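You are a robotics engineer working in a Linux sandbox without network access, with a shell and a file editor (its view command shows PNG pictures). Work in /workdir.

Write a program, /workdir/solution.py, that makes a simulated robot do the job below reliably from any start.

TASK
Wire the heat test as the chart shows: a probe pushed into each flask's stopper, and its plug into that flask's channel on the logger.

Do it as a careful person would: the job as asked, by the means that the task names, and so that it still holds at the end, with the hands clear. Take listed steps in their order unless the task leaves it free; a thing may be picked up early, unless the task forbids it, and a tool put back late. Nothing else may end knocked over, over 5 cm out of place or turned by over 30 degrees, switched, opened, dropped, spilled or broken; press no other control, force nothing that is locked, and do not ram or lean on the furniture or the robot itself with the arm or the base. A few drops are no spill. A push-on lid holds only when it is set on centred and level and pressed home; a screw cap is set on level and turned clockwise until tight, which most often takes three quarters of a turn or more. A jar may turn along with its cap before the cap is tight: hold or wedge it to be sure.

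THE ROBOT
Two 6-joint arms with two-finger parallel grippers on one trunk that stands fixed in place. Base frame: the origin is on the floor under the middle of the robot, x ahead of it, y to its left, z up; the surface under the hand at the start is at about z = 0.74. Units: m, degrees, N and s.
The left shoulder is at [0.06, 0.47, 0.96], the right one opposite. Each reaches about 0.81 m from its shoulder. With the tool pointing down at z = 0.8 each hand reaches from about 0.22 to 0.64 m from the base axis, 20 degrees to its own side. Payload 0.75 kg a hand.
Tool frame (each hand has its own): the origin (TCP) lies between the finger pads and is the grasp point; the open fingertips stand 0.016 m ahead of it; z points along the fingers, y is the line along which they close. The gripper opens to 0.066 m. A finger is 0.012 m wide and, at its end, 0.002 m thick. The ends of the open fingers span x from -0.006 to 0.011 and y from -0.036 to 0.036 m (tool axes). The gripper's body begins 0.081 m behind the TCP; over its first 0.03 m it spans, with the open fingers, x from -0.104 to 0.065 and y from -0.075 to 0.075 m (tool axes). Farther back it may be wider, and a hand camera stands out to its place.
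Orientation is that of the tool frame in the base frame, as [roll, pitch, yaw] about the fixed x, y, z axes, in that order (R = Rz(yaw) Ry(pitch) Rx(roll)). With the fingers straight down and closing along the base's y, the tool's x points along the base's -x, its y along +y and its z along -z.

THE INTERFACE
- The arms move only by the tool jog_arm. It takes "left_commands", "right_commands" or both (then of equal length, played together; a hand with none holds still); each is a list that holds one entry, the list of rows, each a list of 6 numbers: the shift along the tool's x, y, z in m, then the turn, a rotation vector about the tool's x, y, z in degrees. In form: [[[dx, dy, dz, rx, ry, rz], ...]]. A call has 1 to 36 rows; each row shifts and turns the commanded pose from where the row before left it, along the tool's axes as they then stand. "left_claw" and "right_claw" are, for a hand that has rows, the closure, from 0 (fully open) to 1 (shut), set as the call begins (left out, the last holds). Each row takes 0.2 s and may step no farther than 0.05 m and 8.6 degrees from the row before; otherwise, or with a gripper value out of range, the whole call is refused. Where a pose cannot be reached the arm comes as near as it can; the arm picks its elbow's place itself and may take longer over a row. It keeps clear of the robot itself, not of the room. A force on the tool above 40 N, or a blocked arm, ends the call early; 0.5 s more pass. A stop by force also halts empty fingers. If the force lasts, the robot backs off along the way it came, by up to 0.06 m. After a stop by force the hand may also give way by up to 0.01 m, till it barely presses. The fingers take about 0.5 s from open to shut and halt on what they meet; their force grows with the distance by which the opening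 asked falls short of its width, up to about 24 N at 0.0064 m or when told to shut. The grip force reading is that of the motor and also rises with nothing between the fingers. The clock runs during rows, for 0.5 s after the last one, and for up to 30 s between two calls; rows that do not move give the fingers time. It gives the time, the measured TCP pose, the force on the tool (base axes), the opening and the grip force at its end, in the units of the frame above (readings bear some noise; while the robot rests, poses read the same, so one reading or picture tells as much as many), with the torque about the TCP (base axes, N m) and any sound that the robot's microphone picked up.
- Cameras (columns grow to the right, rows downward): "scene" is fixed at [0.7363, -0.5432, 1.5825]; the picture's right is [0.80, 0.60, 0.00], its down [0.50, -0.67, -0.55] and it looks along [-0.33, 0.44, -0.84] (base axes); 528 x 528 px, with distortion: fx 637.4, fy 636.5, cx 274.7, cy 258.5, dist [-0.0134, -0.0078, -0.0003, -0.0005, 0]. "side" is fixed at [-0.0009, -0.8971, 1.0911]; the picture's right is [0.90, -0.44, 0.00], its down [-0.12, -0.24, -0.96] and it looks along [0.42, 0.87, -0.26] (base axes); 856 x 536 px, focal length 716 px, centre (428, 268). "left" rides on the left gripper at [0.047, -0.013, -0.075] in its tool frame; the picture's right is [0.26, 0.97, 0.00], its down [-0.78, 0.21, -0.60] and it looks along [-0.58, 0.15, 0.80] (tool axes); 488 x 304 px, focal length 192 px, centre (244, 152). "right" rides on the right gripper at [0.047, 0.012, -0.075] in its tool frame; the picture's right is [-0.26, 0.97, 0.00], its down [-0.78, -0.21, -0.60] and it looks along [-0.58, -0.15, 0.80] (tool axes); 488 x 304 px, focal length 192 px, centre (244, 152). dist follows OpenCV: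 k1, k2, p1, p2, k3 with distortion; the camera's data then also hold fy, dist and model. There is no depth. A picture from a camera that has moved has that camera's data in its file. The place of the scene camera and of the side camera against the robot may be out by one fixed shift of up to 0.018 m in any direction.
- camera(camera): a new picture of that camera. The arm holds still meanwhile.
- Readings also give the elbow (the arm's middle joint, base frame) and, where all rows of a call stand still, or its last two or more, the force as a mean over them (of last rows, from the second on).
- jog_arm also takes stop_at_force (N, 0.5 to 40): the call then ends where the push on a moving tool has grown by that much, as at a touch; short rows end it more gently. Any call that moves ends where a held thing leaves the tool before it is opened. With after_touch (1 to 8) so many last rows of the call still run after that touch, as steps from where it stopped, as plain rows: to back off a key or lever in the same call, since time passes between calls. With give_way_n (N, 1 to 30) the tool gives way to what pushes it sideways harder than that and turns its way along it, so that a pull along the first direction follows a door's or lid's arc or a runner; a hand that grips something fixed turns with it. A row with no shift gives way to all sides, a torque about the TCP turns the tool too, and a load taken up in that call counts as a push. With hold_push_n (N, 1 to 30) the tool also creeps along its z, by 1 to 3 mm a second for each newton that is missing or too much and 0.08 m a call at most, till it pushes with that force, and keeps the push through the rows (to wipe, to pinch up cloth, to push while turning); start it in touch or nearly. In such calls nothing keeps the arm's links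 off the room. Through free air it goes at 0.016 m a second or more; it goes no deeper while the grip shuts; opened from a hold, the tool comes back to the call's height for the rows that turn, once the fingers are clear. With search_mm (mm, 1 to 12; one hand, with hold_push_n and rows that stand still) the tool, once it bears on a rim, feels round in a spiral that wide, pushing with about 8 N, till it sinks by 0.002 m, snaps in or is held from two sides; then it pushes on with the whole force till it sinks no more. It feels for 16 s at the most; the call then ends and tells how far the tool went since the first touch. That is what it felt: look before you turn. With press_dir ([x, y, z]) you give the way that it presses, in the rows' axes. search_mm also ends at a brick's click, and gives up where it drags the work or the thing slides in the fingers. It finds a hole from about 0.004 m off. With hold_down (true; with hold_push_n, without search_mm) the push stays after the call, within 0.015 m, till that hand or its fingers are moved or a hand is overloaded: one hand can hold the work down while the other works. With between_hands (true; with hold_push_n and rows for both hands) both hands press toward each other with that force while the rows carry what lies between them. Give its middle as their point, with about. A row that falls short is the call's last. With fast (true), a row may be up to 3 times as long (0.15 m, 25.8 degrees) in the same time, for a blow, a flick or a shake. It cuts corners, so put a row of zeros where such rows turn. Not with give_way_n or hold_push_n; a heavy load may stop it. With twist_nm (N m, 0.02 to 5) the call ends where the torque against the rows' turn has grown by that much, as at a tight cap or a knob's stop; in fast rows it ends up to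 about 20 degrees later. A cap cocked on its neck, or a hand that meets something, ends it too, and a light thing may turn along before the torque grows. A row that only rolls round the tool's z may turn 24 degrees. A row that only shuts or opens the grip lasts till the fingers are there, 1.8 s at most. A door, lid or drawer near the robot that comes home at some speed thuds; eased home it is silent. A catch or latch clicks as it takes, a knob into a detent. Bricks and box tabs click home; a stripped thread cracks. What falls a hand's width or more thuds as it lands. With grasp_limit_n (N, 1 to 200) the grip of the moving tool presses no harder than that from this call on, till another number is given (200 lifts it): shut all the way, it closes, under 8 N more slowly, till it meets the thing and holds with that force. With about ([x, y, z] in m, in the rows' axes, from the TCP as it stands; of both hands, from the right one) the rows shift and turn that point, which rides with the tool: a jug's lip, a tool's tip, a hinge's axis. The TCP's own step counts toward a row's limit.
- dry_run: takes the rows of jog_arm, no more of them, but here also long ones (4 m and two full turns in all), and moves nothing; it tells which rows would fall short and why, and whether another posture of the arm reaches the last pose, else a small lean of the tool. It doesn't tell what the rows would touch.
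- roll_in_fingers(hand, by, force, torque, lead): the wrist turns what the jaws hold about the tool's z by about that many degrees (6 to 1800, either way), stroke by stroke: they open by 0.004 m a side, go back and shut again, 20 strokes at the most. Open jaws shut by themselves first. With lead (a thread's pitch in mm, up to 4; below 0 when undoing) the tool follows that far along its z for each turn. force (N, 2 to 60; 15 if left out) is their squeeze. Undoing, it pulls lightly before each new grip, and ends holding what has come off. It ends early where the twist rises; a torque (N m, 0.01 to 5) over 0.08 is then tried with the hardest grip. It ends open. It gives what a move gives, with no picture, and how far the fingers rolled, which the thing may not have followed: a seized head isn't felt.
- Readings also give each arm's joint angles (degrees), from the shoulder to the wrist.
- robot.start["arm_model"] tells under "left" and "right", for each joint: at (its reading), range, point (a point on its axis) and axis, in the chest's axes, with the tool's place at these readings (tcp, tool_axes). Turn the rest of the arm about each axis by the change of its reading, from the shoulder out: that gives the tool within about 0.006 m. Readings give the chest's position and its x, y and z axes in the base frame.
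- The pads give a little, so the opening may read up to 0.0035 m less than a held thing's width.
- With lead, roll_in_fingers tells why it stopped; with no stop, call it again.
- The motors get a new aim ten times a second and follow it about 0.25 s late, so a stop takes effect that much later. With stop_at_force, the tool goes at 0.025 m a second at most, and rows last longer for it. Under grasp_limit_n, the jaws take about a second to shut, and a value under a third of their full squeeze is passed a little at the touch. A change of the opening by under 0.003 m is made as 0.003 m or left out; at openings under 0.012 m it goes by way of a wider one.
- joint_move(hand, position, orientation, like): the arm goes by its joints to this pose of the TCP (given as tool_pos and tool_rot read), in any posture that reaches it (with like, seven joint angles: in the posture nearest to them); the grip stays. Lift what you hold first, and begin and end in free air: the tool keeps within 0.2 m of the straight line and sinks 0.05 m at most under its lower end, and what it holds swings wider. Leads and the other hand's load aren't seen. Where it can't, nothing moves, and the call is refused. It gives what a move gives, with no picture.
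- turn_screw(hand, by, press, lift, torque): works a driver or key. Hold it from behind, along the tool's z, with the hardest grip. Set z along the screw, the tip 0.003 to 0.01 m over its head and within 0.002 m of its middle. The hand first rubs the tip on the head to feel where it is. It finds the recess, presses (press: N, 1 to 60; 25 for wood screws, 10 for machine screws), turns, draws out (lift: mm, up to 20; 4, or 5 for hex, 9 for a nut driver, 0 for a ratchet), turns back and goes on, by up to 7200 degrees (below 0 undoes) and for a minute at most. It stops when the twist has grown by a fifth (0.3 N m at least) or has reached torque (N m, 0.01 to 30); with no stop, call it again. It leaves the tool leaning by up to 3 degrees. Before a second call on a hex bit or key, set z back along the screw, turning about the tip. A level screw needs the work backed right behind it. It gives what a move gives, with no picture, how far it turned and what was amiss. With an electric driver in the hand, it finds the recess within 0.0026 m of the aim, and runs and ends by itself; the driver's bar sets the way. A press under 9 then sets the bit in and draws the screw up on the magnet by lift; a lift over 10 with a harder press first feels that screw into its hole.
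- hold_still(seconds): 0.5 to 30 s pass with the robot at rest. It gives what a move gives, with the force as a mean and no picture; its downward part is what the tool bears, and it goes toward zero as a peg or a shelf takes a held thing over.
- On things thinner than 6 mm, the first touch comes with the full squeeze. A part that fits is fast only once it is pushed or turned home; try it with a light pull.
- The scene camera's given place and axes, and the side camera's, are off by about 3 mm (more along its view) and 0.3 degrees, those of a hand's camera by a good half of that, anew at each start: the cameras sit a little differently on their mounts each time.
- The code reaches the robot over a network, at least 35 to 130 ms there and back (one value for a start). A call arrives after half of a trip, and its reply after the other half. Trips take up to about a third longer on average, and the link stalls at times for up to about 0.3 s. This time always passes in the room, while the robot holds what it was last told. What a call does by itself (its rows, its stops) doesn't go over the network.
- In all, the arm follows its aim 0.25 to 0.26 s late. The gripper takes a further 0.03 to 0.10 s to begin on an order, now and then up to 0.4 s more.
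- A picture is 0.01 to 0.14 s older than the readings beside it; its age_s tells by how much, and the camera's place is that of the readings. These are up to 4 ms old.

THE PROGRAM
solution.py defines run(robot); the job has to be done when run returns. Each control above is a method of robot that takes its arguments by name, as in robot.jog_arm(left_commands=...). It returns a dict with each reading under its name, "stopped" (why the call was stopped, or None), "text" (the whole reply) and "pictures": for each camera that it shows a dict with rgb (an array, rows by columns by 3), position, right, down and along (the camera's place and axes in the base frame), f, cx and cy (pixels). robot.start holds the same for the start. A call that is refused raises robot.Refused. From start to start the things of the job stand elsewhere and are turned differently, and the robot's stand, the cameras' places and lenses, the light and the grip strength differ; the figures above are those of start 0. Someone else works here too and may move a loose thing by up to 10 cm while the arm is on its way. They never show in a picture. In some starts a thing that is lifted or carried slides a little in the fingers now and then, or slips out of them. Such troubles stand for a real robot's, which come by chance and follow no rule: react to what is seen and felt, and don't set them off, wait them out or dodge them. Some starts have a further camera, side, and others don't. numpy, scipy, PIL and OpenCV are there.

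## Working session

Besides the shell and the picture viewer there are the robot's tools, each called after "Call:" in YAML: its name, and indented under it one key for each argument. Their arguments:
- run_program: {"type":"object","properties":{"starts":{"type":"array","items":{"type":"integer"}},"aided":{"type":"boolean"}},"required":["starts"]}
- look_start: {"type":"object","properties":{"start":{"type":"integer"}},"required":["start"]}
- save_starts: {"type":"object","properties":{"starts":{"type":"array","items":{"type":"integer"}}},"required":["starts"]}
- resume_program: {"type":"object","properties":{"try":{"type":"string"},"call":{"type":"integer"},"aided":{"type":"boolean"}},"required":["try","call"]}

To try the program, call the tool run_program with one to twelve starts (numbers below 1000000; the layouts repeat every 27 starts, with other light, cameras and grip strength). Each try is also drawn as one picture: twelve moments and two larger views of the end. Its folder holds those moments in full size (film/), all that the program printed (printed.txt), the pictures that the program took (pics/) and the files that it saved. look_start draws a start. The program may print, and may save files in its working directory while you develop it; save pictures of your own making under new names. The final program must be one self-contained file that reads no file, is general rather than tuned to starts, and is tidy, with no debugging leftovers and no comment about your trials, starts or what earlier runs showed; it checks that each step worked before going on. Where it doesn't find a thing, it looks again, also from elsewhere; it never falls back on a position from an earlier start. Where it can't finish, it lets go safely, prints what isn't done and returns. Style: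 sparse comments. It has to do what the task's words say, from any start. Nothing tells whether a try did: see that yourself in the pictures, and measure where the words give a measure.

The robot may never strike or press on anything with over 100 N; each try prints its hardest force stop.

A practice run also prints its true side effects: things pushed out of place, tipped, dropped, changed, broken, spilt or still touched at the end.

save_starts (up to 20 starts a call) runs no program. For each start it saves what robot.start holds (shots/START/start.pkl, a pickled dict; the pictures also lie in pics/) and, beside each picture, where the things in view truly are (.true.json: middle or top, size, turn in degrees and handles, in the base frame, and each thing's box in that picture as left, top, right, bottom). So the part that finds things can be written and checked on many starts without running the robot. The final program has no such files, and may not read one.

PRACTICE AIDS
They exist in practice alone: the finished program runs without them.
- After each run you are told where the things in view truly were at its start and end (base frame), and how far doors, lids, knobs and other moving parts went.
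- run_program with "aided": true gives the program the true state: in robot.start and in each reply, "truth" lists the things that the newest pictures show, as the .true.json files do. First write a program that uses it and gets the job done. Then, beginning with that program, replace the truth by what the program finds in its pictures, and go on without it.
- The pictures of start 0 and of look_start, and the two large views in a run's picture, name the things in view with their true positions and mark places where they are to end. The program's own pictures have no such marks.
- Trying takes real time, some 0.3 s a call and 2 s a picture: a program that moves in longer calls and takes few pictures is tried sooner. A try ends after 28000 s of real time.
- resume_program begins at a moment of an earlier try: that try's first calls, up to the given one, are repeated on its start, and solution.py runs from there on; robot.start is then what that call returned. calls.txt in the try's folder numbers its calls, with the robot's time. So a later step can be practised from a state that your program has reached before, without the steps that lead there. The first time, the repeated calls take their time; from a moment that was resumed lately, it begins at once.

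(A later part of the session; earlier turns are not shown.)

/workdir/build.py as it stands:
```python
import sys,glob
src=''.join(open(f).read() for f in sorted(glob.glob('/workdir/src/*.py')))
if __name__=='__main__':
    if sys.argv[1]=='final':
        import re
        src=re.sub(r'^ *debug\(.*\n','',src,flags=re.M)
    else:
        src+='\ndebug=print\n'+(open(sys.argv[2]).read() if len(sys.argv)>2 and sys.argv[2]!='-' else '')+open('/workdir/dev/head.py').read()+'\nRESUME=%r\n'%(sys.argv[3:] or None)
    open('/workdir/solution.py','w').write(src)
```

```bash
cd /workdir && cat src/h_loose.py
```

```text
class Loose:
    """The parts of one kind that are not yet in place, each under a number that stays with it, and their arm."""

    def __init__(self, room, kind, arm):
        self.room, self.kind, self.arm = room, kind, arm
        self.parts, self.seen, self.shots = {}, set(), []
        self.failed, self.laid = defaultdict(list), defaultdict(list)
        self.missed = np.zeros(3)
        self.held, self.tilts = None, WORKING_TILTS

    def prepare(self, index):
        self.tilts = working_tilts(self.arm, self.kind, self.room.opening(self.kind, index))
        debug('tilts', self.kind.name, self.tilts)

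    def note(self, shots, count):
        """Number the parts that these pictures show, and keep numbers for those still to be found."""
        centre = np.array([0.38, 0.32 * self.arm.sign, self.room.table + RADIUS])
        parts = distinct([part for shot in shots if shot.arm is self.arm for part in self.find(shot, centre, (0.22, 0.32))])
        self.parts = dict(enumerate((parts + [Part(centre, self.arm.sign * Y, 0)] * count)[:count]))

    def others(self, number):
        return [part for n, part in self.parts.items() if n != number]

    def plan(self, number, working):
        return plan_grasp(self.room, self.arm, self.kind, self.parts[number], self.others(number),
                          self.tilts if working else (), self.failed[number])

    def awkward(self, number):
        return all(not plan or plan[1] > 50 for plan in (self.plan(number, False), self.plan(number, True)))

    def find(self, shot, centre, half):
        parts = find_parts(shot, self.kind, np.r_[centre[:2], self.room.table + RADIUS], half)
        return [part for part in parts if part.score > 0.25 and self.room.in_sight(shot.origin, part.centre)]

    def look(self, points, used, found):
        """Take one more picture of some of these points; returns those that it could not show."""
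        shot, rest = self.room.look_at(self.arm, points, used)
        if shot:
            self.shots.append(shot)
            found[:] = distinct(found + self.find(shot, shot.origin, 0.28))
        return rest

    def match(self, found):
        """Give the found parts their numbers, so that as few as possible have moved."""
        if not found:
            return {}
        numbers = list(self.parts)
        cost = [[np.sqrt(length(old.centre - new.centre) + 0.02 * length(old.axis - new.axis) + 0.002) - 0.01 * new.score
                 for new in found] for old in self.parts.values()]
        return {numbers[i]: found[j] for i, j in zip(*linear_sum_assignment(cost))}

    def scan(self, wanted):
        """Bring the places up to date, searching ever wider until the wanted parts are seen; returns the numbers seen."""
        found, used, self.shots = [], [], []
        points = np.array([part.centre for part in self.parts.values()])
        while len(points) and len(found) < len(self.parts):
            points = self.look(points, used, found)
        moved = [(self.parts[n].centre, part.centre) for n, part in self.match(found).items()]
        moved = [old for old, new in moved if length(new - old) > 0.05]
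        if moved:
            self.look(np.array(moved), used, found)
        for reach, looks in ((0.0, 2), (0.12, 4), (0.35, 8), (1.0, 12)):
            missing = [number for number in self.parts if number not in self.match(found)]
            if not missing or (reach > 0.12 and not set(missing) & set(wanted)):
                break
            centres = np.array([self.parts[number].centre for number in missing])
            grid = sheet([0.2, -0.62, centres[0, 2]], X, Y, (0.56, 1.25), 0.05).reshape(-1, 3)
            points = np.vstack([centres, grid[(length(grid[:, None] - centres).min(1) < reach) & (self.room.distance(grid) > 0)]])
            for _ in range(looks):
                if len(points) and len(found) < len(self.parts):
                    points = self.look(points, used, found)
        seen = self.match(found)
        debug('scan', self.kind.name, len(used), 'looks;', {n: ((seen[n].centre - p.centre)[:2] * 1e3).round().tolist() if n in seen else None for n, p in self.parts.items()}, len(found))
        self.parts.update(seen)
        self.seen = set(seen)
        return self.seen

    def pinch(self, number, grasp):
        """Come down on a part, looking again on the way, shut the fingers on it and lift it a little."""
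        arm, kind = self.arm, self.kind

        def above(height):
            part = self.parts[number]
            return peering(arm, grasp_pose(kind, part.centre, part.axis, grasp)[0], height)

        def look_again():
            old = self.parts[number]
            near = [part for part in self.find(arm.shoot(), old.centre, 0.012) if part.axis @ old.axis > 0.95]
            debug('refind', near and (((near[0].centre - old.centre) * 1e3).round(1), round(np.cross(old.axis, near[0].axis)[2] / DEG, 1), round(near[0].score, 1)))
            if near:
                self.parts[number] = near[0]
            elif length(old.centre - self.missed) > 0.006:
                self.missed = old.centre
                raise Trouble(f'a {kind.name} is not where it was')

        debug('== grasp', kind.name, number, self.parts[number].centre[:2], self.parts[number].axis[:2].round(2), (np.array(grasp[:3]) / DEG).round())
        hold = grasp_pose(kind, Z, X, grasp)[1]
        self.failed[number].append(grasp)
        arm.jaws(GAPE)
        self.room.travel(arm, above(0.05))
        look_again()
        arm.glide(above(0.022))
        look_again()
        arm.glide(above(0.006))
        arm.land(above(0), hold.front)
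        if abs(grasp.bank) > 10 * DEG:
            grasp = grasp._replace(depth=grasp_depth(grasp.bank, NARROW))
            hold = grasp_pose(kind, Z, X, grasp)[1]
            arm.jaws(NARROW)
            arm.glide(above(0), 0.004)
            arm.land(above(0), hold.front)
        debug('down', ((apply(arm.tool(), hold.front) - apply(above(0), hold.front)) * 1e3).round(1), arm.force)
        arm.jaws(0)
        debug('width', arm.width)
        if not arm.holds():
            raise Trouble(f'the fingers did not close on a {kind.name} alone')
        self.held = Held(number, grasp, hold)
        arm.glide(backed_off(arm.tool(), 0.02))
        self.check_grip()
        self.failed[number].clear()

    def check_grip(self):
        if not self.arm.holds():
            self.held = None
            raise Trouble(f'a {self.kind.name} has slipped out')

    def check_lead(self):
        self.check_grip()
        if length(self.arm.force[:2]) > 20:
            raise Trouble('a lead has caught on something')

    def where(self):
        """The middle of the held part."""
        front, axis = self.held.hold
        return apply(self.arm.tool(), front - self.kind.body / 2 * axis)

    def carry(self, T, tether=None):
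        self.room.travel(self.arm, T, part_points(self.kind, *self.held.hold), tether)
        self.check_lead()

    def outward(self, centre):
        """The hand pose that holds the part at a place, with its tip to the hand's own side."""
        T = grasp_pose(self.kind, np.array(centre), heading(self.arm.sign * np.radians([90, 75, 60, 45])), self.held.grasp)[0]
        return T[(self.arm.kin.room(self.arm.solve(T)) > 8 * DEG).argmax()]

    def way(self, T, tether):
        """Joint angles, some centimetres apart, that carry the held part to a pose if the other hand makes room."""
        arm, steps = self.arm, [self.arm.q]
        stops = self.room.route(arm, T, part_points(self.kind, *self.held.hold), tether, alone=True)
        if not stops:
            raise Trouble(f'no free way for a {self.kind.name}')
        for q in stops:
            far = length(arm.tool(q)[:3, 3] - arm.tool(steps[-1])[:3, 3])
            steps += list(np.linspace(steps[-1], q, 2 + int(far / 0.06))[1:])
        return steps[1:]

    def release(self):
        self.held = None
        self.arm.jaws(max(GAPE, self.arm.width + 0.005))
        self.room.rise(self.arm)

    def lay_down(self, tether=None):
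        """Put the held part on a free place where it is easy to take."""
        self.check_grip()
        number, grasp, hold = self.held
        part = plan_place(self, number, grasp, tether)
        self.laid[number].append(part.centre)
        debug('lay', self.kind.name, number, part.centre[:2], part.axis[:2].round(2), tether is None or round(length(part.centre - tether), 2))
        T = grasp_pose(self.kind, part.centre, part.axis, grasp)[0]
        self.carry(backed_off(T, 0.035), tether)
        self.parts[number] = part
        self.arm.glide(backed_off(T, 0.012))
        self.arm.land(shifted(T, 0.001 * Z), hold.front)
        self.release()

    def pick_up(self, number):
        """Pick a part up in a way that suits its insertion, unless another is much easier."""
        fine, rough = self.plan(number, True), self.plan(number, False)
        debug('plans', fine and round(fine[1]), rough and round(rough[1]))
        if not fine and not rough:
            raise Trouble(f'a {self.kind.name} lies where it cannot be gripped')
        self.pinch(number, (rough if not fine or (rough and fine[1] > rough[1] + 25) else fine)[0])

    def take(self, number, tether=None, working=True):
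        """Get a part into the hand; one that is held poorly, or unfit for its insertion, is laid down and taken anew."""
        if not self.held:
            self.pick_up(number)
        if self.arm.losing_grip() or (working and round(self.held.grasp.tilt / DEG) not in self.tilts):
            self.lay_down(tether)
            self.locate(number)
            fine = self.plan(number, True)
            if not fine:
                raise Trouble(f'a {self.kind.name} lies awkwardly')
            self.pinch(number, fine[0])

    def locate(self, number):
        if number not in self.scan([number]):
            raise Trouble(f'a {self.kind.name} was not found')

    def fitting(self, index):
        """Raise the held part, and see how it lies in the hand."""
        self.arm.glide(shifted(self.arm.tool(), max(self.room.table + 0.06 - self.where()[2], 0) * Z), 0.015)
        for inward in (0, 0.06, 0.06):
            if inward:
                self.carry(shifted(self.arm.tool(), -inward * unit(self.arm.sign * Y + (self.where()[0] - 0.33) / 0.1 * X)))
            self.check_grip()
            hold, tip_seen = measure_hold([self.arm.shoot()], self.kind, self.held.hold)
            if tip_seen or self.kind is PLUG:
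                break
        return Fitting(self.room, self.arm, self.kind, self.room.opening(self.kind, index), hold, tip_seen)

    def insert(self, fitting, index, tether):
        """Put the held part into an opening; True if it went home."""
        fitting.enter(tether)
        home = fitting.seat()
        self.room.standing.append((self.kind, index))
        del self.parts[self.held.number]
        self.held = None
        return home
```

```bash
cd /workdir && cat src/d_find.py src/d_read.py; cat dev/head.py
```

```text
def ramp(value, low, high):
    return np.clip((value - low) / (high - low), 0, 1)


def orange(rgb):
    r, g, b = np.moveaxis(rgb + 4, -1, 0)
    return np.minimum(ramp((r - g) / (r + g), 0.0, 0.16), ramp((g - b) / (g + b), 0.04, 0.16))


def green(rgb):
    r, g, b = np.moveaxis(rgb + 4, -1, 0)
    return (g > 1.2 * r) & (g > 1.08 * b)


def redness(rgb):
    return np.log((rgb[..., 0] + 15) / (rgb[..., 1] + 15))


def paleness(rgb):
    return np.log(np.maximum(rgb.min(-1), 40) + 15)


# An opening is a dark spot of the first radius, with plain ground at the second.
SOCKET, HOLE = (0.007, 0.0115), (0.002, 0.008)
Kind = namedtuple('Kind', 'name body pin play tone opening beside')
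PROBE = Kind('probe', 0.036, 0.050, 0.007, redness, HOLE, -0.0085)
PLUG = Kind('plug', 0.030, 0.014, 0.002, paleness, SOCKET, 0.0052)
RADIUS, BOOT = 0.0075, 0.012
SPAN = 0.53  # from a probe to its plug, with the lead just slack
FLASK_HEIGHT, FLASK_PITCH, FLASK_RADIUS, STOPPER_RADIUS = 0.192, 0.066, 0.029, 0.017
LOGGER_HEIGHT, SOCKET_PITCH, SOCKETS = 0.050, 0.038, 6
LOGGER_MIDDLE, LOGGER_HALF = np.array([0.035, 0, 0]), np.array([0.061, 0.126, LOGGER_HEIGHT])

Part = namedtuple('Part', 'centre axis score')


def peaks(score, least, apart):
    """Indices of the local maxima, best first."""
    top = (score == ndimage.maximum_filter(score, apart)) & (score > least)
    return np.argwhere(top)[np.argsort(-score[top])]


def find_parts(shot, kind, centre, half):
    """Probes or plugs that lie at the height of centre, within half of it."""
    step = 0.002
    points = level_sheet(centre, np.asarray(half) + 0.03, step)
    steep = (shot.origin[2] - centre[2]) / length(points - shot.origin) > 0.6
    tone = kind.tone(shot.sample(points))
    cable = ndimage.maximum_filter(orange(shot.sample(points)), 29) > 0.2
    offsets = np.dstack(np.mgrid[-16:17, -16:17]) * step
    angles = np.radians(np.arange(0, 180, 10))
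    scores = []
    for angle in angles:
        along, across = offsets @ heading(angle)[:2], offsets @ heading(angle + np.pi / 2)[:2]
        end = abs(along) - kind.body / 2
        ends, flanks = (abs(end - 0.008) < 0.0035) & (abs(across) < 0.008), (end < 0) & (abs(abs(across) - 0.0125) < 0.002)
        body, *around = (cv2.filter2D(tone, -1, (zone / zone.sum()).astype(np.float32)) for zone in (
            (end < -0.001) & (abs(across) < 0.0065), ends & (along > 0), ends & (along < 0),
            flanks & (across > 0), flanks & (across < 0)))
        scores.append(body - np.sort(around, 0)[2:].mean(0))
    parts = []
    for i, j in peaks(np.max(scores, 0) * steep * cable * shot.sees(points), 0.12, 9)[:20]:
        part = fit_part(shot, kind, points[i, j], angles[np.argmax([score[i, j] for score in scores])])
        if part and (abs(part.centre - centre)[:2] < half).all():
            parts.append(part)
    return distinct(parts)


def silhouettes(shot, points, centre, axis, rods):
    """How much of each point of a level plane is hidden by each rod (middle, half length, radius) on an axis."""
    frame = np.array([axis, np.cross(Z, axis)])
    along, across = frame @ (points - centre).T
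    sight = shot.origin - points
    lean, roll = frame @ (sight / sight[:, 2:]).T
    narrow = 1 / np.hypot(1, roll)
    blur = 0.0003 + 0.4 * length(shot.origin - centre) / shot.f
    covers = []
    for middle, half, radius in rods:
        cap = abs(lean) * narrow * np.sqrt(np.maximum(radius ** 2 - (across * narrow) ** 2, 0))
        beyond = abs(along - lean * roll * across * narrow ** 2 - middle) - half - cap
        covers.append(expit(-beyond / blur) * expit((radius - abs(across) * narrow) / blur))
    return covers


def end_signs(shot, end, way, body, stub):
    """How plainly one end of a body shows a cable, a black boot and a long steel pin."""
    side = np.cross(Z, way)
    rgb = shot.sample(sheet(end + (BOOT + 0.002) * way - 0.006 * side, way, side, (0.0325, 0.0125), 0.001))
    cable = orange(rgb) * ramp((rgb[..., 0] - rgb[..., 2]) / max(body.max(), 150), 0.1, 0.25)
    pale = paleness(rgb)
    steel = ramp(pale - pale[:, [2, 10]].max(1, keepdims=True), 0.05, 0.3) * ramp(rgb[..., 2] / (rgb[..., 0] + 1), 0.55, 0.75)
    return ((cable[:9] * ramp(abs(np.arange(-6, 7)), 8, 3)).max(1).mean(), ramp(stub.max() / body.max(), 0.5, 0.3),
            steel[:, 5:8].max(1).mean())


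def fit_part(shot, kind, centre, angle):
    """Fit a part's outline to a candidate; None if it has not the shape, the colour and the cable."""
    half = kind.body / 2
    rods = (0, half, RADIUS), (-half - 0.006, 0.006, 0.003), (half + 0.006, 0.006, 0.003)

    def shapes(x):
        body, *stubs = silhouettes(shot, points[seen], centre + [x[0], x[1], 0], heading(angle + x[2]), rods)
        stubs = [stub * (1 - body) for stub in stubs]
        return np.column_stack([body, *stubs, 1 - body - sum(stubs)])

    def misses(x):
        cover = shapes(x)
        return tone - cover @ np.linalg.solve(cover.T @ cover + 1e-6 * np.eye(4), cover.T @ tone)

    for _ in range(2):
        axis, side = heading(angle), heading(angle + np.pi / 2)
        points = sheet(centre - (half + 0.012) * axis - 0.013 * side, axis, side, (2 * half + 0.0245, 0.0265), 0.001)
        seen = shot.sees(points)
        if seen.sum() < 600:
            return None
        rgb = shot.sample(points)
        tone = kind.tone(rgb)
        if kind is PROBE:  # leads have its colour, but are thinner
            tone = ndimage.grey_opening(tone, 9, mode='constant', cval=-9)
        rgb, tone = rgb[seen], tone[seen]
        x = least_squares(misses, np.zeros(3), x_scale=[0.001, 0.001, 0.05], method='lm', max_nfev=30).x
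        fit, (body, *stubs, ground) = 1 - misses(x).var() / tone.var(), np.linalg.lstsq(shapes(x), rgb, None)[0].clip(1)
        if fit < 0.45 or length(x[:2]) > 0.01:
            return None
        centre, angle = centre + [x[0], x[1], 0], angle + x[2]
    axis, side = heading(angle), heading(angle + np.pi / 2)
    if not shot.sees(centre + np.outer([-1, 0, 1], axis) * (half + 0.003)).all():
        return None
    cable, boot, pin = np.transpose([end_signs(shot, centre + half * way, way, body, stub) for way, stub in zip((-axis, axis), stubs)])
    rear = cable * (1 - pin) * (0.3 + 0.7 * boot)
    marked = np.maximum(boot, pin[::-1])[rear.argmax()]
    core = kind.tone(shot.sample(sheet(centre - 0.012 * axis - 0.005 * side, axis, side, (0.0245, 0.0105), 0.001)))
    weakest, usual = np.percentile(core, [8, 70]) - kind.tone(ground)
    coloured = orange(body) > 0.7 if kind is PROBE else body.min() > 0.72 * body.max()
    if coloured and usual > 0.2 and weakest / usual > 0.85 - 0.3 * marked and fit > 0.55 and rear.max() > 0.15:
        score = fit ** 2 * min(np.ptp(rear), 0.4) * (0.6 + 0.4 * marked) / length(centre - shot.origin)
        return Part(centre, axis * (1 - 2 * rear.argmax()), score)


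def distinct(parts):
    """Each part once, from its best view."""
    kept = []
    for part in sorted(parts, key=lambda part: -part.score):
        if all(rod_distance(part.centre, p.centre - 0.02 * p.axis, p.centre + 0.02 * p.axis, 0.011) > 0 for p in kept):
            kept.append(part)
    return kept


def find_clutter(shots, table):
    """Points of the table top that are covered by something wider than a lead."""
    points = level_sheet(np.array([0.38, 0, table]), (0.2, 0.62), 0.005)
    covered = ~green(np.nan_to_num(mosaic(shots, points)))
    return points[ndimage.binary_opening(covered, np.ones((6, 6)))]


def find_leads(shots, table):
    """Points of the table top on which a picture shows a lead."""
    points = level_sheet(np.array([0.38, 0, table + 0.002]), (0.2, 0.62), 0.003)
    return points[np.any([looks_down_on(shot, points) & (orange(shot.sample(points)) > 0.8) for shot in shots], 0)]


def spot_score(rgb, step, inner, outer, spare=0):
    """How much darker a disc is than the darkest part of a ring around it, some spare twelfths aside."""
    grey = ndimage.gaussian_filter(np.nan_to_num(rgb.mean(-1)), 0.4 * inner / step)
    ring = np.sort([np.roll(grey, np.round(heading(a)[:2] * outer / step).astype(int), (0, 1))
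                    for a in np.arange(12) * np.pi / 6], 0)[spare]
    return (ring - grey) / (ring + 30)


def find_spot(shot, near, size, reach, spare=0):
    """The middle of a socket or stopper hole close to a point and at its height; None if unseen."""
    step = size[1] / 20
    points = level_sheet(near, reach + 1.5 * size[1], step)
    seen = shot.sees(points)
    rgb = np.where(seen[..., None], shot.sample(points), 255 if spare else 0)
    score = spot_score(rgb, step, *size, spare) * (length(points - near) < reach) * seen
    if score.max() < 0.12:
        return None
    spot = points.reshape(-1, 3)[score.argmax()]
    grey = rgb.mean(-1)
    for _ in range(3):
        away = length(points - spot)
        ring, disc = seen & (abs(away - size[1]) < step), away < size[0]
        if not ring.any() or seen[disc].mean() < 0.9:
            return None
        bright, dark = np.median(grey[ring]), np.percentile(grey[disc], 30)
        if bright < dark + 5:
            return None
        weight = ramp(grey, 0.75 * bright + 0.25 * dark, 0.4 * bright + 0.6 * dark) * (away < size[0] + 0.002)
        if size is SOCKET:
            weight[away < 0.6 * size[0]] = 1
        spot = np.tensordot(weight, points, 2) / weight.sum()
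    return spot


def looks_down_on(shot, points):
    return (length(points - shot.origin) < 0.45) & (unit(shot.origin - points)[..., 2] > 0.45) & shot.sees(points)


def triangulate(shots, near, size, reach):
    """A spot's place from all pictures that show it."""
    for radius in (reach, reach / 2):
        seen = [(shot.origin, find_spot(shot, near, size, radius)) for shot in shots if looks_down_on(shot, near)]
        seen = np.array([pair for pair in seen if pair[1] is not None])
        if len(seen) < 2:
            return near
        origins, rays = seen[:, 0], unit(seen[:, 1] - seen[:, 0])
        across = np.eye(3) - rays[:, :, None] * rays[:, None]
        sharp = weight = (0.2 / length(near - origins)) ** 2
        for _ in range(8):
            A = across * weight[:, None, None]
            point = np.linalg.solve(A.sum(0) + 1e-3 * np.eye(3), (A @ origins[..., None]).sum(0)[:, 0] + 1e-3 * near)
            weight = sharp / (1 + (length((across @ (point - origins)[..., None])[..., 0]) / 0.001) ** 2)
        near = point
    return near


def find_sockets(shots, centre, half):
    """The logger's row of sockets, from left to right; None if it is not there."""
    step = 0.002
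    points = level_sheet(centre, half, step)
    score = spot_score(mosaic(shots, points), step, *SOCKET)
    score = ndimage.maximum_filter(np.clip(score, 0, 1), 2).astype(np.float32)
    along = (np.arange(SOCKETS) - (SOCKETS - 1) / 2) * SOCKET_PITCH
    best, sockets = 0.25, None
    for angle in np.radians(np.arange(-135, -45, 1.5)):
        row = np.outer(along, heading(angle))
        each = np.array([np.roll(score, -np.round(p[:2] / step).astype(int), (0, 1)) for p in row])
        total = (each.mean(0) + each.min(0)) / 2
        if total.max() > best:
            best, sockets = total.max(), points.reshape(-1, 3)[total.argmax()] + row
    debug('socket row', best)
    return None if sockets is None else np.array([triangulate(shots, p, SOCKET, 0.014) for p in sockets])


def top_marks(shots, frame, half):
    """Print and edges on the plane of the logger's top, and where that plane is seen."""
    points = apply(frame, level_sheet(LOGGER_MIDDLE, half, 0.002).reshape(-1, 3)).reshape(-1, round(half / 0.001), 3)
    grey = np.log(mosaic(shots, points, 3).max(-1) + 40)
    seen = np.isfinite(grey) & (np.min([length(points - shot.origin) for shot in shots], 0) < 0.45)
    fine, coarse = (ndimage.gaussian_filter(np.where(seen, grey, 0), s) / (ndimage.gaussian_filter(1.0 * seen, s) + 1e-6) for s in (0.8, 3))
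    return (np.tanh((fine - coarse) / 0.1) * seen).astype(np.float32), seen.astype(np.float32)


def match_logger(shots, frame, marks, half, swing):
    """How well these pictures show the logger's marks near a frame, and the motion that takes it there."""
    image, seen = top_marks(shots, frame, half)
    offsets = level_sheet(np.zeros(3), len(marks) * 0.001, 0.002)
    side = len(image) - len(marks) + 1
    shifts = sheet(-0.002 * (side // 2) * (X + Y), X, Y, [0.002 * side - 0.001] * 2, 0.002)
    best, motion = -1.0, None
    for angle in np.radians(np.arange(-swing, swing + 1, 2)):
        back = offsets @ turn(Z, angle)
        mask = (abs(back) < LOGGER_HALF + 0.004).all(-1).astype(np.float32)
        turned = mask * ndimage.map_coordinates(marks, np.moveaxis(back - offsets[0, 0], -1, 0)[:2] / 0.002, order=1)
        both, own, other = (cv2.matchTemplate(a, b, cv2.TM_CCORR) for a, b in ((image, turned), (seen, turned ** 2), (image ** 2, mask)))
        floor = 0.1 * (turned ** 2).sum()
        # The sockets repeat, so a match that is a socket away has to be plainly better.
        score = both / np.sqrt((own + floor) * (other + floor)) - 0.05 * (length(shifts) > SOCKET_PITCH / 2)
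        if score.max() > best:
            shift = shifts.reshape(-1, 3)[score.argmax()]
            best, motion = score.max(), pose(LOGGER_MIDDLE + shift, turn(Z, angle)) @ pose(-LOGGER_MIDDLE)
    debug('logger', round(best, 2), ((apply(motion, LOGGER_MIDDLE) - LOGGER_MIDDLE)[:2] * 1e3).round(), round(rotation_vector(motion[:3, :3])[2] / DEG))
    return best, frame @ motion @ inverse(frame)


def longest_row(spots, pitch):
    """The most spots that stand in a straight line, one pitch apart."""
    rows = [[]]
    for a, b in combinations(spots, 2):
        gaps, row = KDTree(spots).query(a + np.outer(np.arange(round(length(b - a) / pitch) + 1), pitch * unit(b - a)))
        rows += [spots[row]] * bool(gaps.max() < 0.009)
    return max(rows, key=len)


def find_flasks(shots, centre, half):
    """The holes in the plain grey stoppers, as several pictures agree on them."""
    step = 0.001
    points = level_sheet(centre, half, step)
    away = length(np.dstack(np.mgrid[-13:14, -13:14]))
    top = ((away > 5) & (away < 13)).astype(np.float32)
    total, views = 0, 0.5
    for shot in shots:
        weight = looks_down_on(shot, points) * np.minimum(0.25 / length(points - shot.origin), 1) ** 2
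        if weight.any():
            rgb = shot.sample(points)
            grey = rgb.mean(-1)
            mean, square, colour = (cv2.filter2D(v, -1, top / top.sum()) for v in (grey, grey ** 2, np.ptp(rgb, axis=-1)))
            rough = np.sqrt(np.maximum(square - mean ** 2, 0)) / (mean + 1)
            score = np.clip(spot_score(rgb, step, *HOLE) - 1.5 * rough, 0, 0.2) * (colour < 0.25 * mean)
            total, views = total + weight * ndimage.maximum_filter(score, 5), views + weight
    score = ndimage.gaussian_filter(total / views + np.zeros(points.shape[:2]), 1.5)
    debug('holes', [float(score[i, j].round(3)) for i, j in peaks(score, 0.01, 81)[:8]])
    spots = np.array([points[i, j] for i, j in peaks(score, 0.06, 41)[:12]])
    return [triangulate(shots, spot, HOLE, 0.008) for spot in longest_row(spots, FLASK_PITCH)]


def find_chart(points, logger):
    """Foot and normal of the leaning card behind the logger, from triangulated features."""
    local = apply(inverse(logger), points)
    points = points[(abs(local - [0.22, 0, 0.11]) < [0.18, 0.35, 0.14]).all(1)]
    if len(points) < 40:
        raise Trouble('the chart was not found')
    picks = points[np.random.default_rng(0).integers(len(points), size=(2000, 3))]
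    normals = unit(np.cross(picks[:, 1] - picks[:, 0], picks[:, 2] - picks[:, 0]) + 1e-12)
    normals *= -np.sign(normals[:, :1])
    on = abs(points @ normals.T - (picks[:, 0] * normals).sum(1)) < 0.003
    card = points[on[:, (on.sum(0) * (normals[:, 0] < -0.6) * (normals[:, 2] > 0.2)).argmax()]]
    middle = card.mean(0)
    normal = np.linalg.svd(card - middle, full_matrices=False)[2][2]
    normal *= -np.sign(normal[0])
    down = np.cross(unit(np.cross(Z, normal)), normal)
    return middle + down * (logger[2, 3] - LOGGER_HEIGHT - middle[2]) / down[2], normal


def ink_of(rgb, size):
    """0 on the paper, near 1 on print narrower than size."""
    grey = np.nan_to_num(rgb.max(-1))
    paper = ndimage.uniform_filter(ndimage.grey_closing(grey, size), size // 2)
    return np.clip(1 - grey / (paper + 1), 0, 1)


def glyph(ink, blob):
    """A digit's picture, brought to a standard place and size."""
    ink = ndimage.binary_dilation(blob, iterations=2) * ramp(ink / np.percentile(ink[blob], 85), 0.25, 0.9)
    places = np.dstack(np.mgrid[:ink.shape[0], :ink.shape[1]])
    middle = np.tensordot(ink, places, 2) / ink.sum()
    spread = np.sqrt(np.tensordot(ink, (places - middle) ** 2, 2) / ink.sum())
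    grid = np.dstack(np.mgrid[-2.1:2.1:42j, -2.4:2.4:28j]) * spread + middle
    picture = ndimage.map_coordinates(ink, np.moveaxis(grid, -1, 0), order=1)
    return unit((ndimage.gaussian_filter(picture, 1.3) - ndimage.gaussian_filter(picture, 5)).ravel())


def socket_labels(shots, logger, sockets):
    labels = []
    back, right = logger[:3, 0], -logger[:3, 1]
    for socket in sockets:
        ink = ink_of(mosaic(shots, sheet(socket + 0.048 * back - 0.015 * right, -back, right, (0.037, 0.03), 0.0005), 3), 30)
        blobs, count = ndimage.label(ink > 0.5 * ink[12:-12].max())
        if not count:
            raise Trouble("the logger's labels were not legible")
        labels.append(glyph(ink, blobs == 1 + np.bincount(blobs[12:-12].ravel(), minlength=count + 1)[1:].argmax()))
    return np.array(labels)


def chart_columns(shots, room):
    """For each column of the chart, its large digit and the colour of the flask drawn above it."""
    foot, normal = room.chart
    right = unit(np.cross(Z, normal))
    down = np.cross(right, normal)
    rgb = mosaic(shots, sheet(foot - 0.3 * down - 0.4 * right, down, right, (0.3, 0.8), 0.001), 3, room)
    ink = ink_of(rgb, 24)
    blobs, _ = ndimage.label(ndimage.binary_opening(ink > 0.42, np.ones((2, 2))))
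    columns = []
    for k, (rows, cols) in enumerate(ndimage.find_objects(blobs), 1):
        height, width = rows.stop - rows.start, cols.stop - cols.start
        row, col = (rows.start + rows.stop) // 2, (cols.start + cols.stop) // 2
        if not (34 < height < 54 and 10 < width < 36 and 200 < row < 275 and 40 < col < 760):
            continue
        paper = np.median(rgb[row - 70:row - 38, col - 30:col + 30], (0, 1))
        icon = np.median(rgb[row - 145:row - 105, col - 7:col + 8], (0, 1))
        if (blobs[rows, cols] == k).mean() > 0.35 and paper.min() > 0.75 * paper.max() and np.isfinite(icon).all():
            columns.append((row, glyph(ink, blobs == k), icon / paper))
    line = np.median([row for row, _, _ in columns] or 0)
    return [column[1:] for column in columns if abs(column[0] - line) < 10]


def flask_colour(shots, hole):
    colours = []
    for shot in shots:
        facing = unit((shot.origin - hole) * [1, 1, 0])
        points = hole + FLASK_RADIUS * facing - np.linspace(0.04, 0.09, 6)[:, None] * Z
        if facing[0] < -0.55 and 0.07 < length((shot.origin - hole)[:2]) < 0.4 and shot.sees(points).all():
            colours.append(shot.sample(points))
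    if not colours:
        raise Trouble("a flask's colour was not seen")
    return np.median(np.vstack(colours), 0)


def colour_marks(colours):
    colours = np.array(colours) / np.max(colours) + 0.06
    light = np.log(colours.max(1, keepdims=True))
    return np.hstack([colours / colours.sum(1, keepdims=True), 0.15 * (light - light.mean())])


def pair_up(cost):
    """The cheapest column for each row, and how much dearer any other choice would be."""
    rows, columns = linear_sum_assignment(cost)
    others = []
    for i, j in zip(rows, columns):
        barred = cost.copy()
        barred[i, j] = 1e3
        others.append(barred[linear_sum_assignment(barred)].sum())
    return columns, min(others) - cost[rows, columns].sum()


def read_chart(shots, room):
    """Pairs of a socket's index and the index of the flask that belongs to it."""
    columns = chart_columns(shots, room)
    if len(columns) != len(room.holes) or not columns:
        raise Trouble(f'{len(columns)} entries were seen on the chart, and {len(room.holes)} flasks')
    digits, icons = zip(*columns)
    likeness = np.array(digits) @ socket_labels(shots, room.logger_frame(), room.sockets).T
    sockets, digit_margin = pair_up(1 - likeness)
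    flasks, colour_margin = pair_up(length(
        colour_marks(icons)[:, None] - colour_marks([flask_colour(shots, hole) for hole in room.holes])))
    debug('chart', likeness[np.arange(len(sockets)), sockets].round(2), round(digit_margin, 2), round(colour_margin, 2))
    if digit_margin < 0.05 or colour_margin < 0.1:
        raise Trouble('the chart was not clearly legible')
    return sorted(zip(sockets, flasks))


import sys, pickle, time, traceback
np.set_printoptions(precision=4, suppress=True, linewidth=200)
class Rec:
    def __init__(s, robot):
        s.r = robot; s.start = robot.start; s.Refused = robot.Refused; s.log = []; s.npic = 0; s.old = []
        if RESUME:
            s.start, log = pickle.load(open('/workdir/runs/%s/rec.pkl' % RESUME[0], 'rb')); s.old = log[:int(RESUME[1])]
    def __getattr__(s, name):
        def call(**kw):
            assert len(s.log) < globals().get('CAP', 1500), 'cap'
            if len(s.log) < len(s.old):
                entry = s.old[len(s.log)]; assert entry[0] == name, ('replay', len(s.log), entry[0], name); s.log.append(entry)
                if isinstance(entry[2], str): raise s.Refused(entry[2])
                for k, v in kw.items():
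                    if k.endswith('commands') and (np.shape(v) != np.shape(entry[1][k]) or abs(np.array(v) - entry[1][k]).max() > 2e-3): print('REPLAY DIFFERS')
                r = dict(entry[2]); r['pictures'] = {k: {**p, 'rgb': cv2.imdecode(p['rgb'], 1)} for k, p in r['pictures'].items()}
                s.npic += bool(r['pictures']); s.last = r
                return r
            try: r = getattr(s.r, name)(**kw)
            except s.Refused as e:
                s.log.append((name, kw, str(e))); raise
            c = dict(r); c['pictures'] = {k: {**p, 'rgb': cv2.imencode('.png', np.asarray(p['rgb']))[1]} for k, p in (r.get('pictures') or {}).items()}
            s.npic += bool(c['pictures']); s.log.append((name, kw, c)); s.last = r
            return r
        return call
_run = run
def run(robot):
    rec = Rec(robot); old = sys.stdout
    class Out:
        def __init__(s): s.f = open('out.txt', 'w', buffering=1); s.nl = True
        def write(s, t):
            if s.nl and t: s.f.write('[c%d p%d] ' % (len(rec.log), rec.npic))
            s.f.write(t); s.nl = t.endswith('\n') if t else s.nl
        def flush(s): pass
    sys.stdout = Out()
    try: _run(rec)
    except Exception: print(traceback.format_exc())
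    finally:
        sys.stdout = old
        pickle.dump((rec.start, rec.log), open('rec.pkl', 'wb'))
        print('\n'.join(l[:130] for l in open('out.txt').read().split('\n') if re.search('] (Trying|Looking|Going|Not done|All leads|Traceback|Nothing)', l))[:700])
import re
```

```bash
cd /workdir && ls runs | tail -30; W=150 dev/lg.sh 43:113 56 400 'push|aim|tap|marks|pin|hold |refind|spots' | head -120; cat dev/lg.sh; cat dev/off.py
```

```text
039_start106
039_start107
039_start124
039_start99
040_start126
040_start127
040_start128
040_start129
040_start130
040_start132
040_start133
040_start134
040_start151
041_start155
041_start182
041_start86
042_start153
042_start154
042_start160
042_start178
042_start209
042_start236
043_start113
044_start113
045_start113
046_start113
047_start113
048_start113
049_start113
050_start113
[c56 p26] calibration 9079 4072 0.15405905791744032 
[c56 p26] [[ 0.2003 0.0302 -0.0053 -1.2615 0.3796 0.3544 0.0517 0.0905 0.0564 -0.8498 0.9503 2.1072 0.0753 -0.1212 -0.0687]
[c56 p26] socket row 0.4795043
[c56 p26] holes [0.17, 0.165, 0.16, 0.158, 0.155, 0.087, 0.059, 0.052]
[c56 p26] chart [0.96 0.9 0.93 0.95 0.95] 0.21 0.34
[c56 p26] trapped {4}
[c56 p26] table 0.7401952893468999 wiring [[0, 1, 2, 3, 5], [3, 1, 4, 0, 2]] [[[0.299, 0.284], [0.261, 0.404], [0.36, 0.368], [0.399, 0.382], [0.459, 
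[c56 p26] tilts plug [43, 46, 40]
[c56 p26] tilts probe [43, 46, 40]
[c58 p27] scan probe 1 looks; {0: [0, -1], 1: [0, -1], 2: [-1, 0], 3: [0, 0], 4: [0, 0]} 5
[c60 p28] logger 0.87 [0. 0.] 0
[c62 p29] scan plug 1 looks; {0: [0, 0], 1: [0, -1], 2: [0, 0], 3: [-1, 0], 4: [-1, 0]} 5
[c62 p29] plans None 6
[c62 p29] == grasp plug 4 [ 0.4973 -0.3296] [ 0.04 -1. ] [20. 0. 0.]
[c72 p31] down [ 0.4 -0.9 -0.6] [ 4.3 1.8 -4.3]
[c73 p31] width 0.0127
[c74 p31] lay plug 4 [ 0.4 -0.38] [ 0.26 -0.97] True
[c85 p32] scan plug 1 looks; {0: [0, 0], 1: [0, -1], 2: [0, 0], 3: [3, 0], 4: [-1, -7]} 5
[c85 p32] == grasp plug 4 [ 0.3987 -0.3869] [-0.06 -1. ] [43. 0. 0.]
[c95 p34] down [-0.6 0.9 -0.3] [-1.1 3.5 -3.6]
[c96 p34] width 0.0127
[c102 p36] scan probe 2 looks; {0: [2, 0], 1: [1, 0], 2: [4, 0], 3: [4, 0], 4: [-173, -134]} 5
[c105 p37] scan probe 1 looks; {0: [0, -1], 1: [0, 0], 2: [0, 0], 3: [0, 0], 4: [6, -25]} 5
[c105 p37] partner {4: 4}
[c107 p38] yaw 10 slack [24.] gap [0.0139]
[c109 p39] scan probe 1 looks; {0: [0, 0], 1: [0, 1], 2: [0, 0], 3: [0, 0], 4: [0, 0]} 5
[c109 p39] plans 4 6
[c109 p39] == grasp probe 4 [0.2921 0.158 ] [-0.56 0.83] [43. 0. 0.]
[c116 p41] down [0.5 0.3 1.2] [-3.3 6. 2.8]
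[c117 p41] width 0.0134
[c119 p41] carry plug [ 0.4 -0.39 0.82] 0.56 [-5.3 -3.3 2.1]
[c120 p41] carry plug [ 0.4 -0.36 0.79] 0.53 [-4.5 -2.2 1.9]
[c121 p41] carry probe [0.35 0.16 0.77] 0.53 [-5.1 7. 1.4]
[c122 p41] carry probe [0.4 0.17 0.79] 0.53 [-4.8 6.7 1.8]
[c123 p42] stroke 0 None
[c124 p42] carry probe [0.39 0.13 0.79] 0.49 [ 0.3 -1.9 -0.8]
[c125 p42] carry probe [0.38 0.09 0.79] 0.45 [ 4.1 -8.8 -2.7]
[c126 p42] carry plug [ 0.4 -0.4 0.79] 0.49 [ 4.5 3.2 -2.8]
[c127 p42] carry plug [ 0.38 -0.44 0.79] 0.53 [ 5.7 3.1 -3.4]
[c128 p43] stroke 1 None
[c129 p43] carry plug [ 0.37 -0.4 0.79] 0.49 [-4.1 -2.6 2. ]
[c130 p43] carry probe [0.37 0.13 0.78] 0.53 [ 5.7 -8.4 -3.6]
[c131 p43] carry plug [ 0.35 -0.36 0.79] 0.49 [-3.4 -2.9 1.8]
[c132 p43] carry probe [0.36 0.17 0.79] 0.53 [ 5.5 -6.6 -4.5]
[c133 p44] stroke 2 None
[c134 p44] carry probe [0.34 0.13 0.79] 0.49 [-5.1 8.3 1.3]
[c135 p44] carry probe [0.33 0.09 0.79] 0.45 [-4.6 10.2 1.8]
[c136 p44] carry plug [ 0.35 -0.4 0.79] 0.49 [ 4.1 3. -4.1]
[c137 p44] carry plug [ 0.33 -0.43 0.79] 0.52 [ 6.1 6.8 -5.8]
[c138 p45] stroke 3 None
[c139 p45] carry plug [ 0.32 -0.4 0.79] 0.49 [-2.8 -1.2 2. ]
[c140 p45] carry probe [0.32 0.13 0.78] 0.53 [ 4. -9.3 -4.4]
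[c141 p45] carry plug [ 0.31 -0.36 0.79] 0.49 [-3.4 -2.8 1.9]
[c142 p45] carry probe [0.31 0.17 0.79] 0.53 [ 5.3 -9. -3.6]
[c143 p46] stroke 4 None
[c144 p46] carry plug [ 0.34 -0.31 0.79] 0.48 [-3.2 -2.4 1.3]
[c145 p46] carry probe [0.34 0.2 0.82] 0.51 [ 3.6 -9.8 -4. ]
[c146 p46] carry plug [ 0.38 -0.28 0.8 ] 0.48 [-1.8 -2. 0.8]
[c147 p46] carry probe [0.37 0.24 0.86] 0.52 [ 4.4 -9.5 -3.4]
[c148 p46] carry plug [ 0.41 -0.23 0.82] 0.48 [-4. -5.2 0.9]
[c149 p46] carry probe [0.39 0.29 0.9 ] 0.53 [ 3.4 -7.8 -3.2]
[c150 p46] carry plug [ 0.43 -0.18 0.84] 0.48 [-7.6 -6.2 -2.6]
[c151 p46] carry probe [0.4 0.34 0.93] 0.53 [ 5.9 -7.7 -2.9]
[c152 p46] carry plug [ 0.45 -0.13 0.87] 0.48 [-4.8 -1.8 -6.5]
[c153 p46] carry probe [0.4 0.39 0.96] 0.53 [ 3.5 -6.7 -3. ]
[c154 p46] carry plug [ 0.46 -0.09 0.9 ] 0.49 [-6.3 -6.1 -2.6]
[c155 p46] carry plug [ 0.47 -0.04 0.94] 0.44 [-4.2 -3.6 -6.8]
[c156 p46] carry probe [0.39 0.44 0.99] 0.49 [ 8.6 -11.2 -4.3]
[c163 p49] tip moved 0.5 False False
[c163 p49] logger 0.16 [-48. -48.] 2
[c163 p49] logger 0.15 [-42. -48.] 0
[c163 p49] logger 0.15 [-58. -48.] 0
[c163 p49] Trying again with the plug for socket 1: the logger has moved.
[c163 p49] lay probe 4 [0.32 0.42] [0. 1.] 0.51
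[c171 p49] lay plug 4 [ 0.32 -0.38] [ 0. -1.] True
[c185 p51] scan probe 2 looks; {0: [0, 0], 1: [1, -1], 2: [-1, -12], 3: [-1, 0], 4: [3, -300]} 5
[c188 p52] logger 0.18 [106. 116.] 2
[c190 p53] logger 0.16 [-48. 70.] 4
[c192 p54] logger 0.37 [ 10. 122.] -86
[c194 p55] logger 0.36 [ 10. 122.] -86
[c196 p56] logger 0.36 [ 10. 122.] -86
[c198 p57] logger 0.36 [ 10. 122.] -86
[c198 p57] Trying again with the plug for socket 1: the logger was not found.
[c200 p58] scan probe 1 looks; {0: [0, 0], 1: [0, 0], 2: [0, 0], 3: [0, 0], 4: [0, 0]} 5
[c202 p59] logger 0.18 [106. 116.] 2
[c204 p60] logger 0.16 [-50. 70.] 4
[c206 p61] logger 0.37 [ 10. 122.] -86
[c208 p62] logger 0.36 [ 10. 122.] -86
[c210 p63] logger 0.36 [ 10. 122.] -86
[c212 p64] logger 0.36 [ 10. 122.] -86
[c212 p64] Trying again with the plug for socket 1: the logger was not found.
[c214 p65] scan probe 1 looks; {0: [0, 1], 1: [0, 0], 2: [0, 0], 3: [0, 0], 4: [0, 1]} 5
[c216 p66] logger 0.19 [106. 114.] 2
[c218 p67] logger 0.16 [-48. 70.] 4
[c220 p68] logger 0.37 [ 10. 122.] -86
[c222 p69] logger 0.37 [ 10. 122.] -86
[c224 p70] logger 0.37 [ 10. 122.] -86
[c226 p71] logger 0.37 [ 10. 122.] -86
[c226 p71] Trying again with the plug for socket 1: the logger was not found.
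[c228 p72] scan probe 1 looks; {0: [0, 0], 1: [0, 0], 2: [0, 0], 3: [0, 0], 4: [0, -1]} 5
[c230 p73] logger 0.17 [106. 114.] 2
[c232 p74] logger 0.16 [-48. 70.] 4
[c234 p75] logger 0.37 [ 10. 122.] -86
[c236 p76] logger 0.35 [ 10. 122.] -86
[c238 p77] logger 0.35 [ 10. 122.] -86
[c240 p78] logger 0.35 [ 10. 122.] -86
[c240 p78] Trying again with the plug for socket 1: the logger was not found.
[c242 p79] scan probe 1 looks; {0: [0, 0], 1: [0, 0], 2: [0, 0], 3: [0, 0], 4: [-1, 0]} 5
[c244 p80] logger 0.17 [106. 114.] 0
[c246 p81] logger 0.16 [-48. 70.] 4
[c248 p82] logger 0.39 [ 10. 122.] -86
[c256 p86] scan plug 4 looks; {0: [-3, -2], 1: [-2, 1], 2: [-1, -4], 3: [-54, 10], 4: [-9, -13]} 5
[c256 p86] plans 4 6
[c256 p86] == grasp plug 4 [ 0.3109 -0.3933] [-0.74 -0.67] [43. 0. 0.]
[c266 p88] down [ 0.3 -0.8 -0.3] [ 3.6 1.5 -3.7]
[c267 p88] width 0.0128
[c270 p89] Trying again with the plug for socket 1: the opening for a plug is out of reach.
[c270 p89] lay plug 4 [ 0.32 -0.34] [ 0. -1.] True
[c270 p89] Traceback (most recent call last):
[c270 p89] 
#!/bin/bash
# lg.sh RUN:START from to [grep -v pattern]
d=$(printf "runs/%03d_start%s" ${1%%:*} ${1##*:})
grep -v -E "${4:-push|marks|refind| down \[|width|hold |yaw|spots|tap }" /workdir/$d/out.txt | sed 's/  */ /g; s/\.0\b//g; s/-0\b\([],]\)/0\1/g' | awk -F'[c ]' -v a=$2 -v b=$3 '$2>=a&&$2<=b' | cut -c1-${W:-150}
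import sys,glob,pickle,json,time
sys.path.insert(0,'/workdir')
from build import src
exec(compile(src,'/workdir/v/src.py','exec')); open('/workdir/v/src.py','w').write(src)
debug=print
np.set_printoptions(precision=4,suppress=True,linewidth=200)
class End(Exception): pass
class Replay:
    class Refused(Exception): pass
    def __init__(s,d):
        s.dir=glob.glob("/workdir/runs/"+(f"{int(d):03d}_*" if ":" not in str(d) else "%03d_start%s"%(int(d.split(":")[0]),d.split(":")[1])))[0]; s.start,s.log=pickle.load(open(s.dir+'/rec.pkl','rb')); s.i=0; s.npic=0
    def reply(s,i):
        r=s.log[i][2]
        if isinstance(r,str): raise s.Refused(r)
        r=dict(r); r['pictures']={k:{**p,'rgb':cv2.imdecode(p['rgb'],1)} for k,p in r['pictures'].items()}; return r
    def pics(s): return [(i,k,p) for i,l in enumerate(s.log) if l[0]=='camera' for k,p in s.reply(i)['pictures'].items()]
    def __getattr__(s,name):
        def call(**kw):
            if s.i>=len(s.log) or s.log[s.i][0]!=name: raise End((s.i,name))
            s.i+=1; s.npic+=name=='camera'; s.last=s.reply(s.i-1); return s.last
        return call
def show(ims,cols=3,scale=1,name='a',labels=None):
    ims=[cv2.resize(np.ascontiguousarray(i if i.ndim==3 else np.dstack([i]*3)).clip(0,255).astype('uint8'),None,fx=scale,fy=scale,interpolation=cv2.INTER_CUBIC if scale>1 else cv2.INTER_AREA) for i in ims]
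    for k,i in enumerate(ims): cv2.putText(i,str(k if labels is None else labels[k]),(3,i.shape[0]-5),0,0.5,(255,255,0),1)
    H=max(i.shape[0] for i in ims);W=max(i.shape[1] for i in ims)
    ims=[cv2.copyMakeBorder(i,0,H-i.shape[0],0,W-i.shape[1],0) for i in ims]
    while len(ims)%cols: ims.append(ims[0]*0)
    cv2.imwrite(f'/workdir/v/{name}.png',np.vstack([np.hstack(ims[i:i+cols]) for i in range(0,len(ims),cols)])[...,::-1])
def load(d):
    r=Replay(d); arms=[Arm(r,s) for s in('left','right')]; shots=[]
    for i,(name,kw,rep) in enumerate(r.log):
        if name=='camera' and kw['camera'] in('left','right'):
            a=arms[kw['camera']=='right']; p=r.reply(i)['pictures'][a.side]
            if a.mount is None: a.mount=inverse(a.kin.tool(a.q))@camera_pose(p)
            s=Shot(a,p); s.truth=rep.get('truth'); s.call=i; shots.append(s)
        elif isinstance(rep,dict) and 'left_tool_pos' in rep:
            for a in arms: a.read(rep)
    return r,arms,shots
def grid(x0,x1,y0,y1,z,res):
    Xs,Ys=np.meshgrid(np.arange(x1,x0,-res),np.arange(y1,y0,-res),indexing='ij'); return np.dstack([Xs,Ys,Xs*0+z])
import io,contextlib,os
def loadcal(d):
    r,arms,shots=load(d); f=r.dir+'/cal.pkl'
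    if os.path.exists(f):
        for a,c in zip(arms,pickle.load(open(f,'rb'))): a.calibration=c
    else:
        with contextlib.redirect_stdout(io.StringIO()): calibrate(arms,shots[:26])
        pickle.dump([a.calibration for a in arms],open(f,'wb'))
    for s in shots: s.locate()
    return r,arms,shots
```

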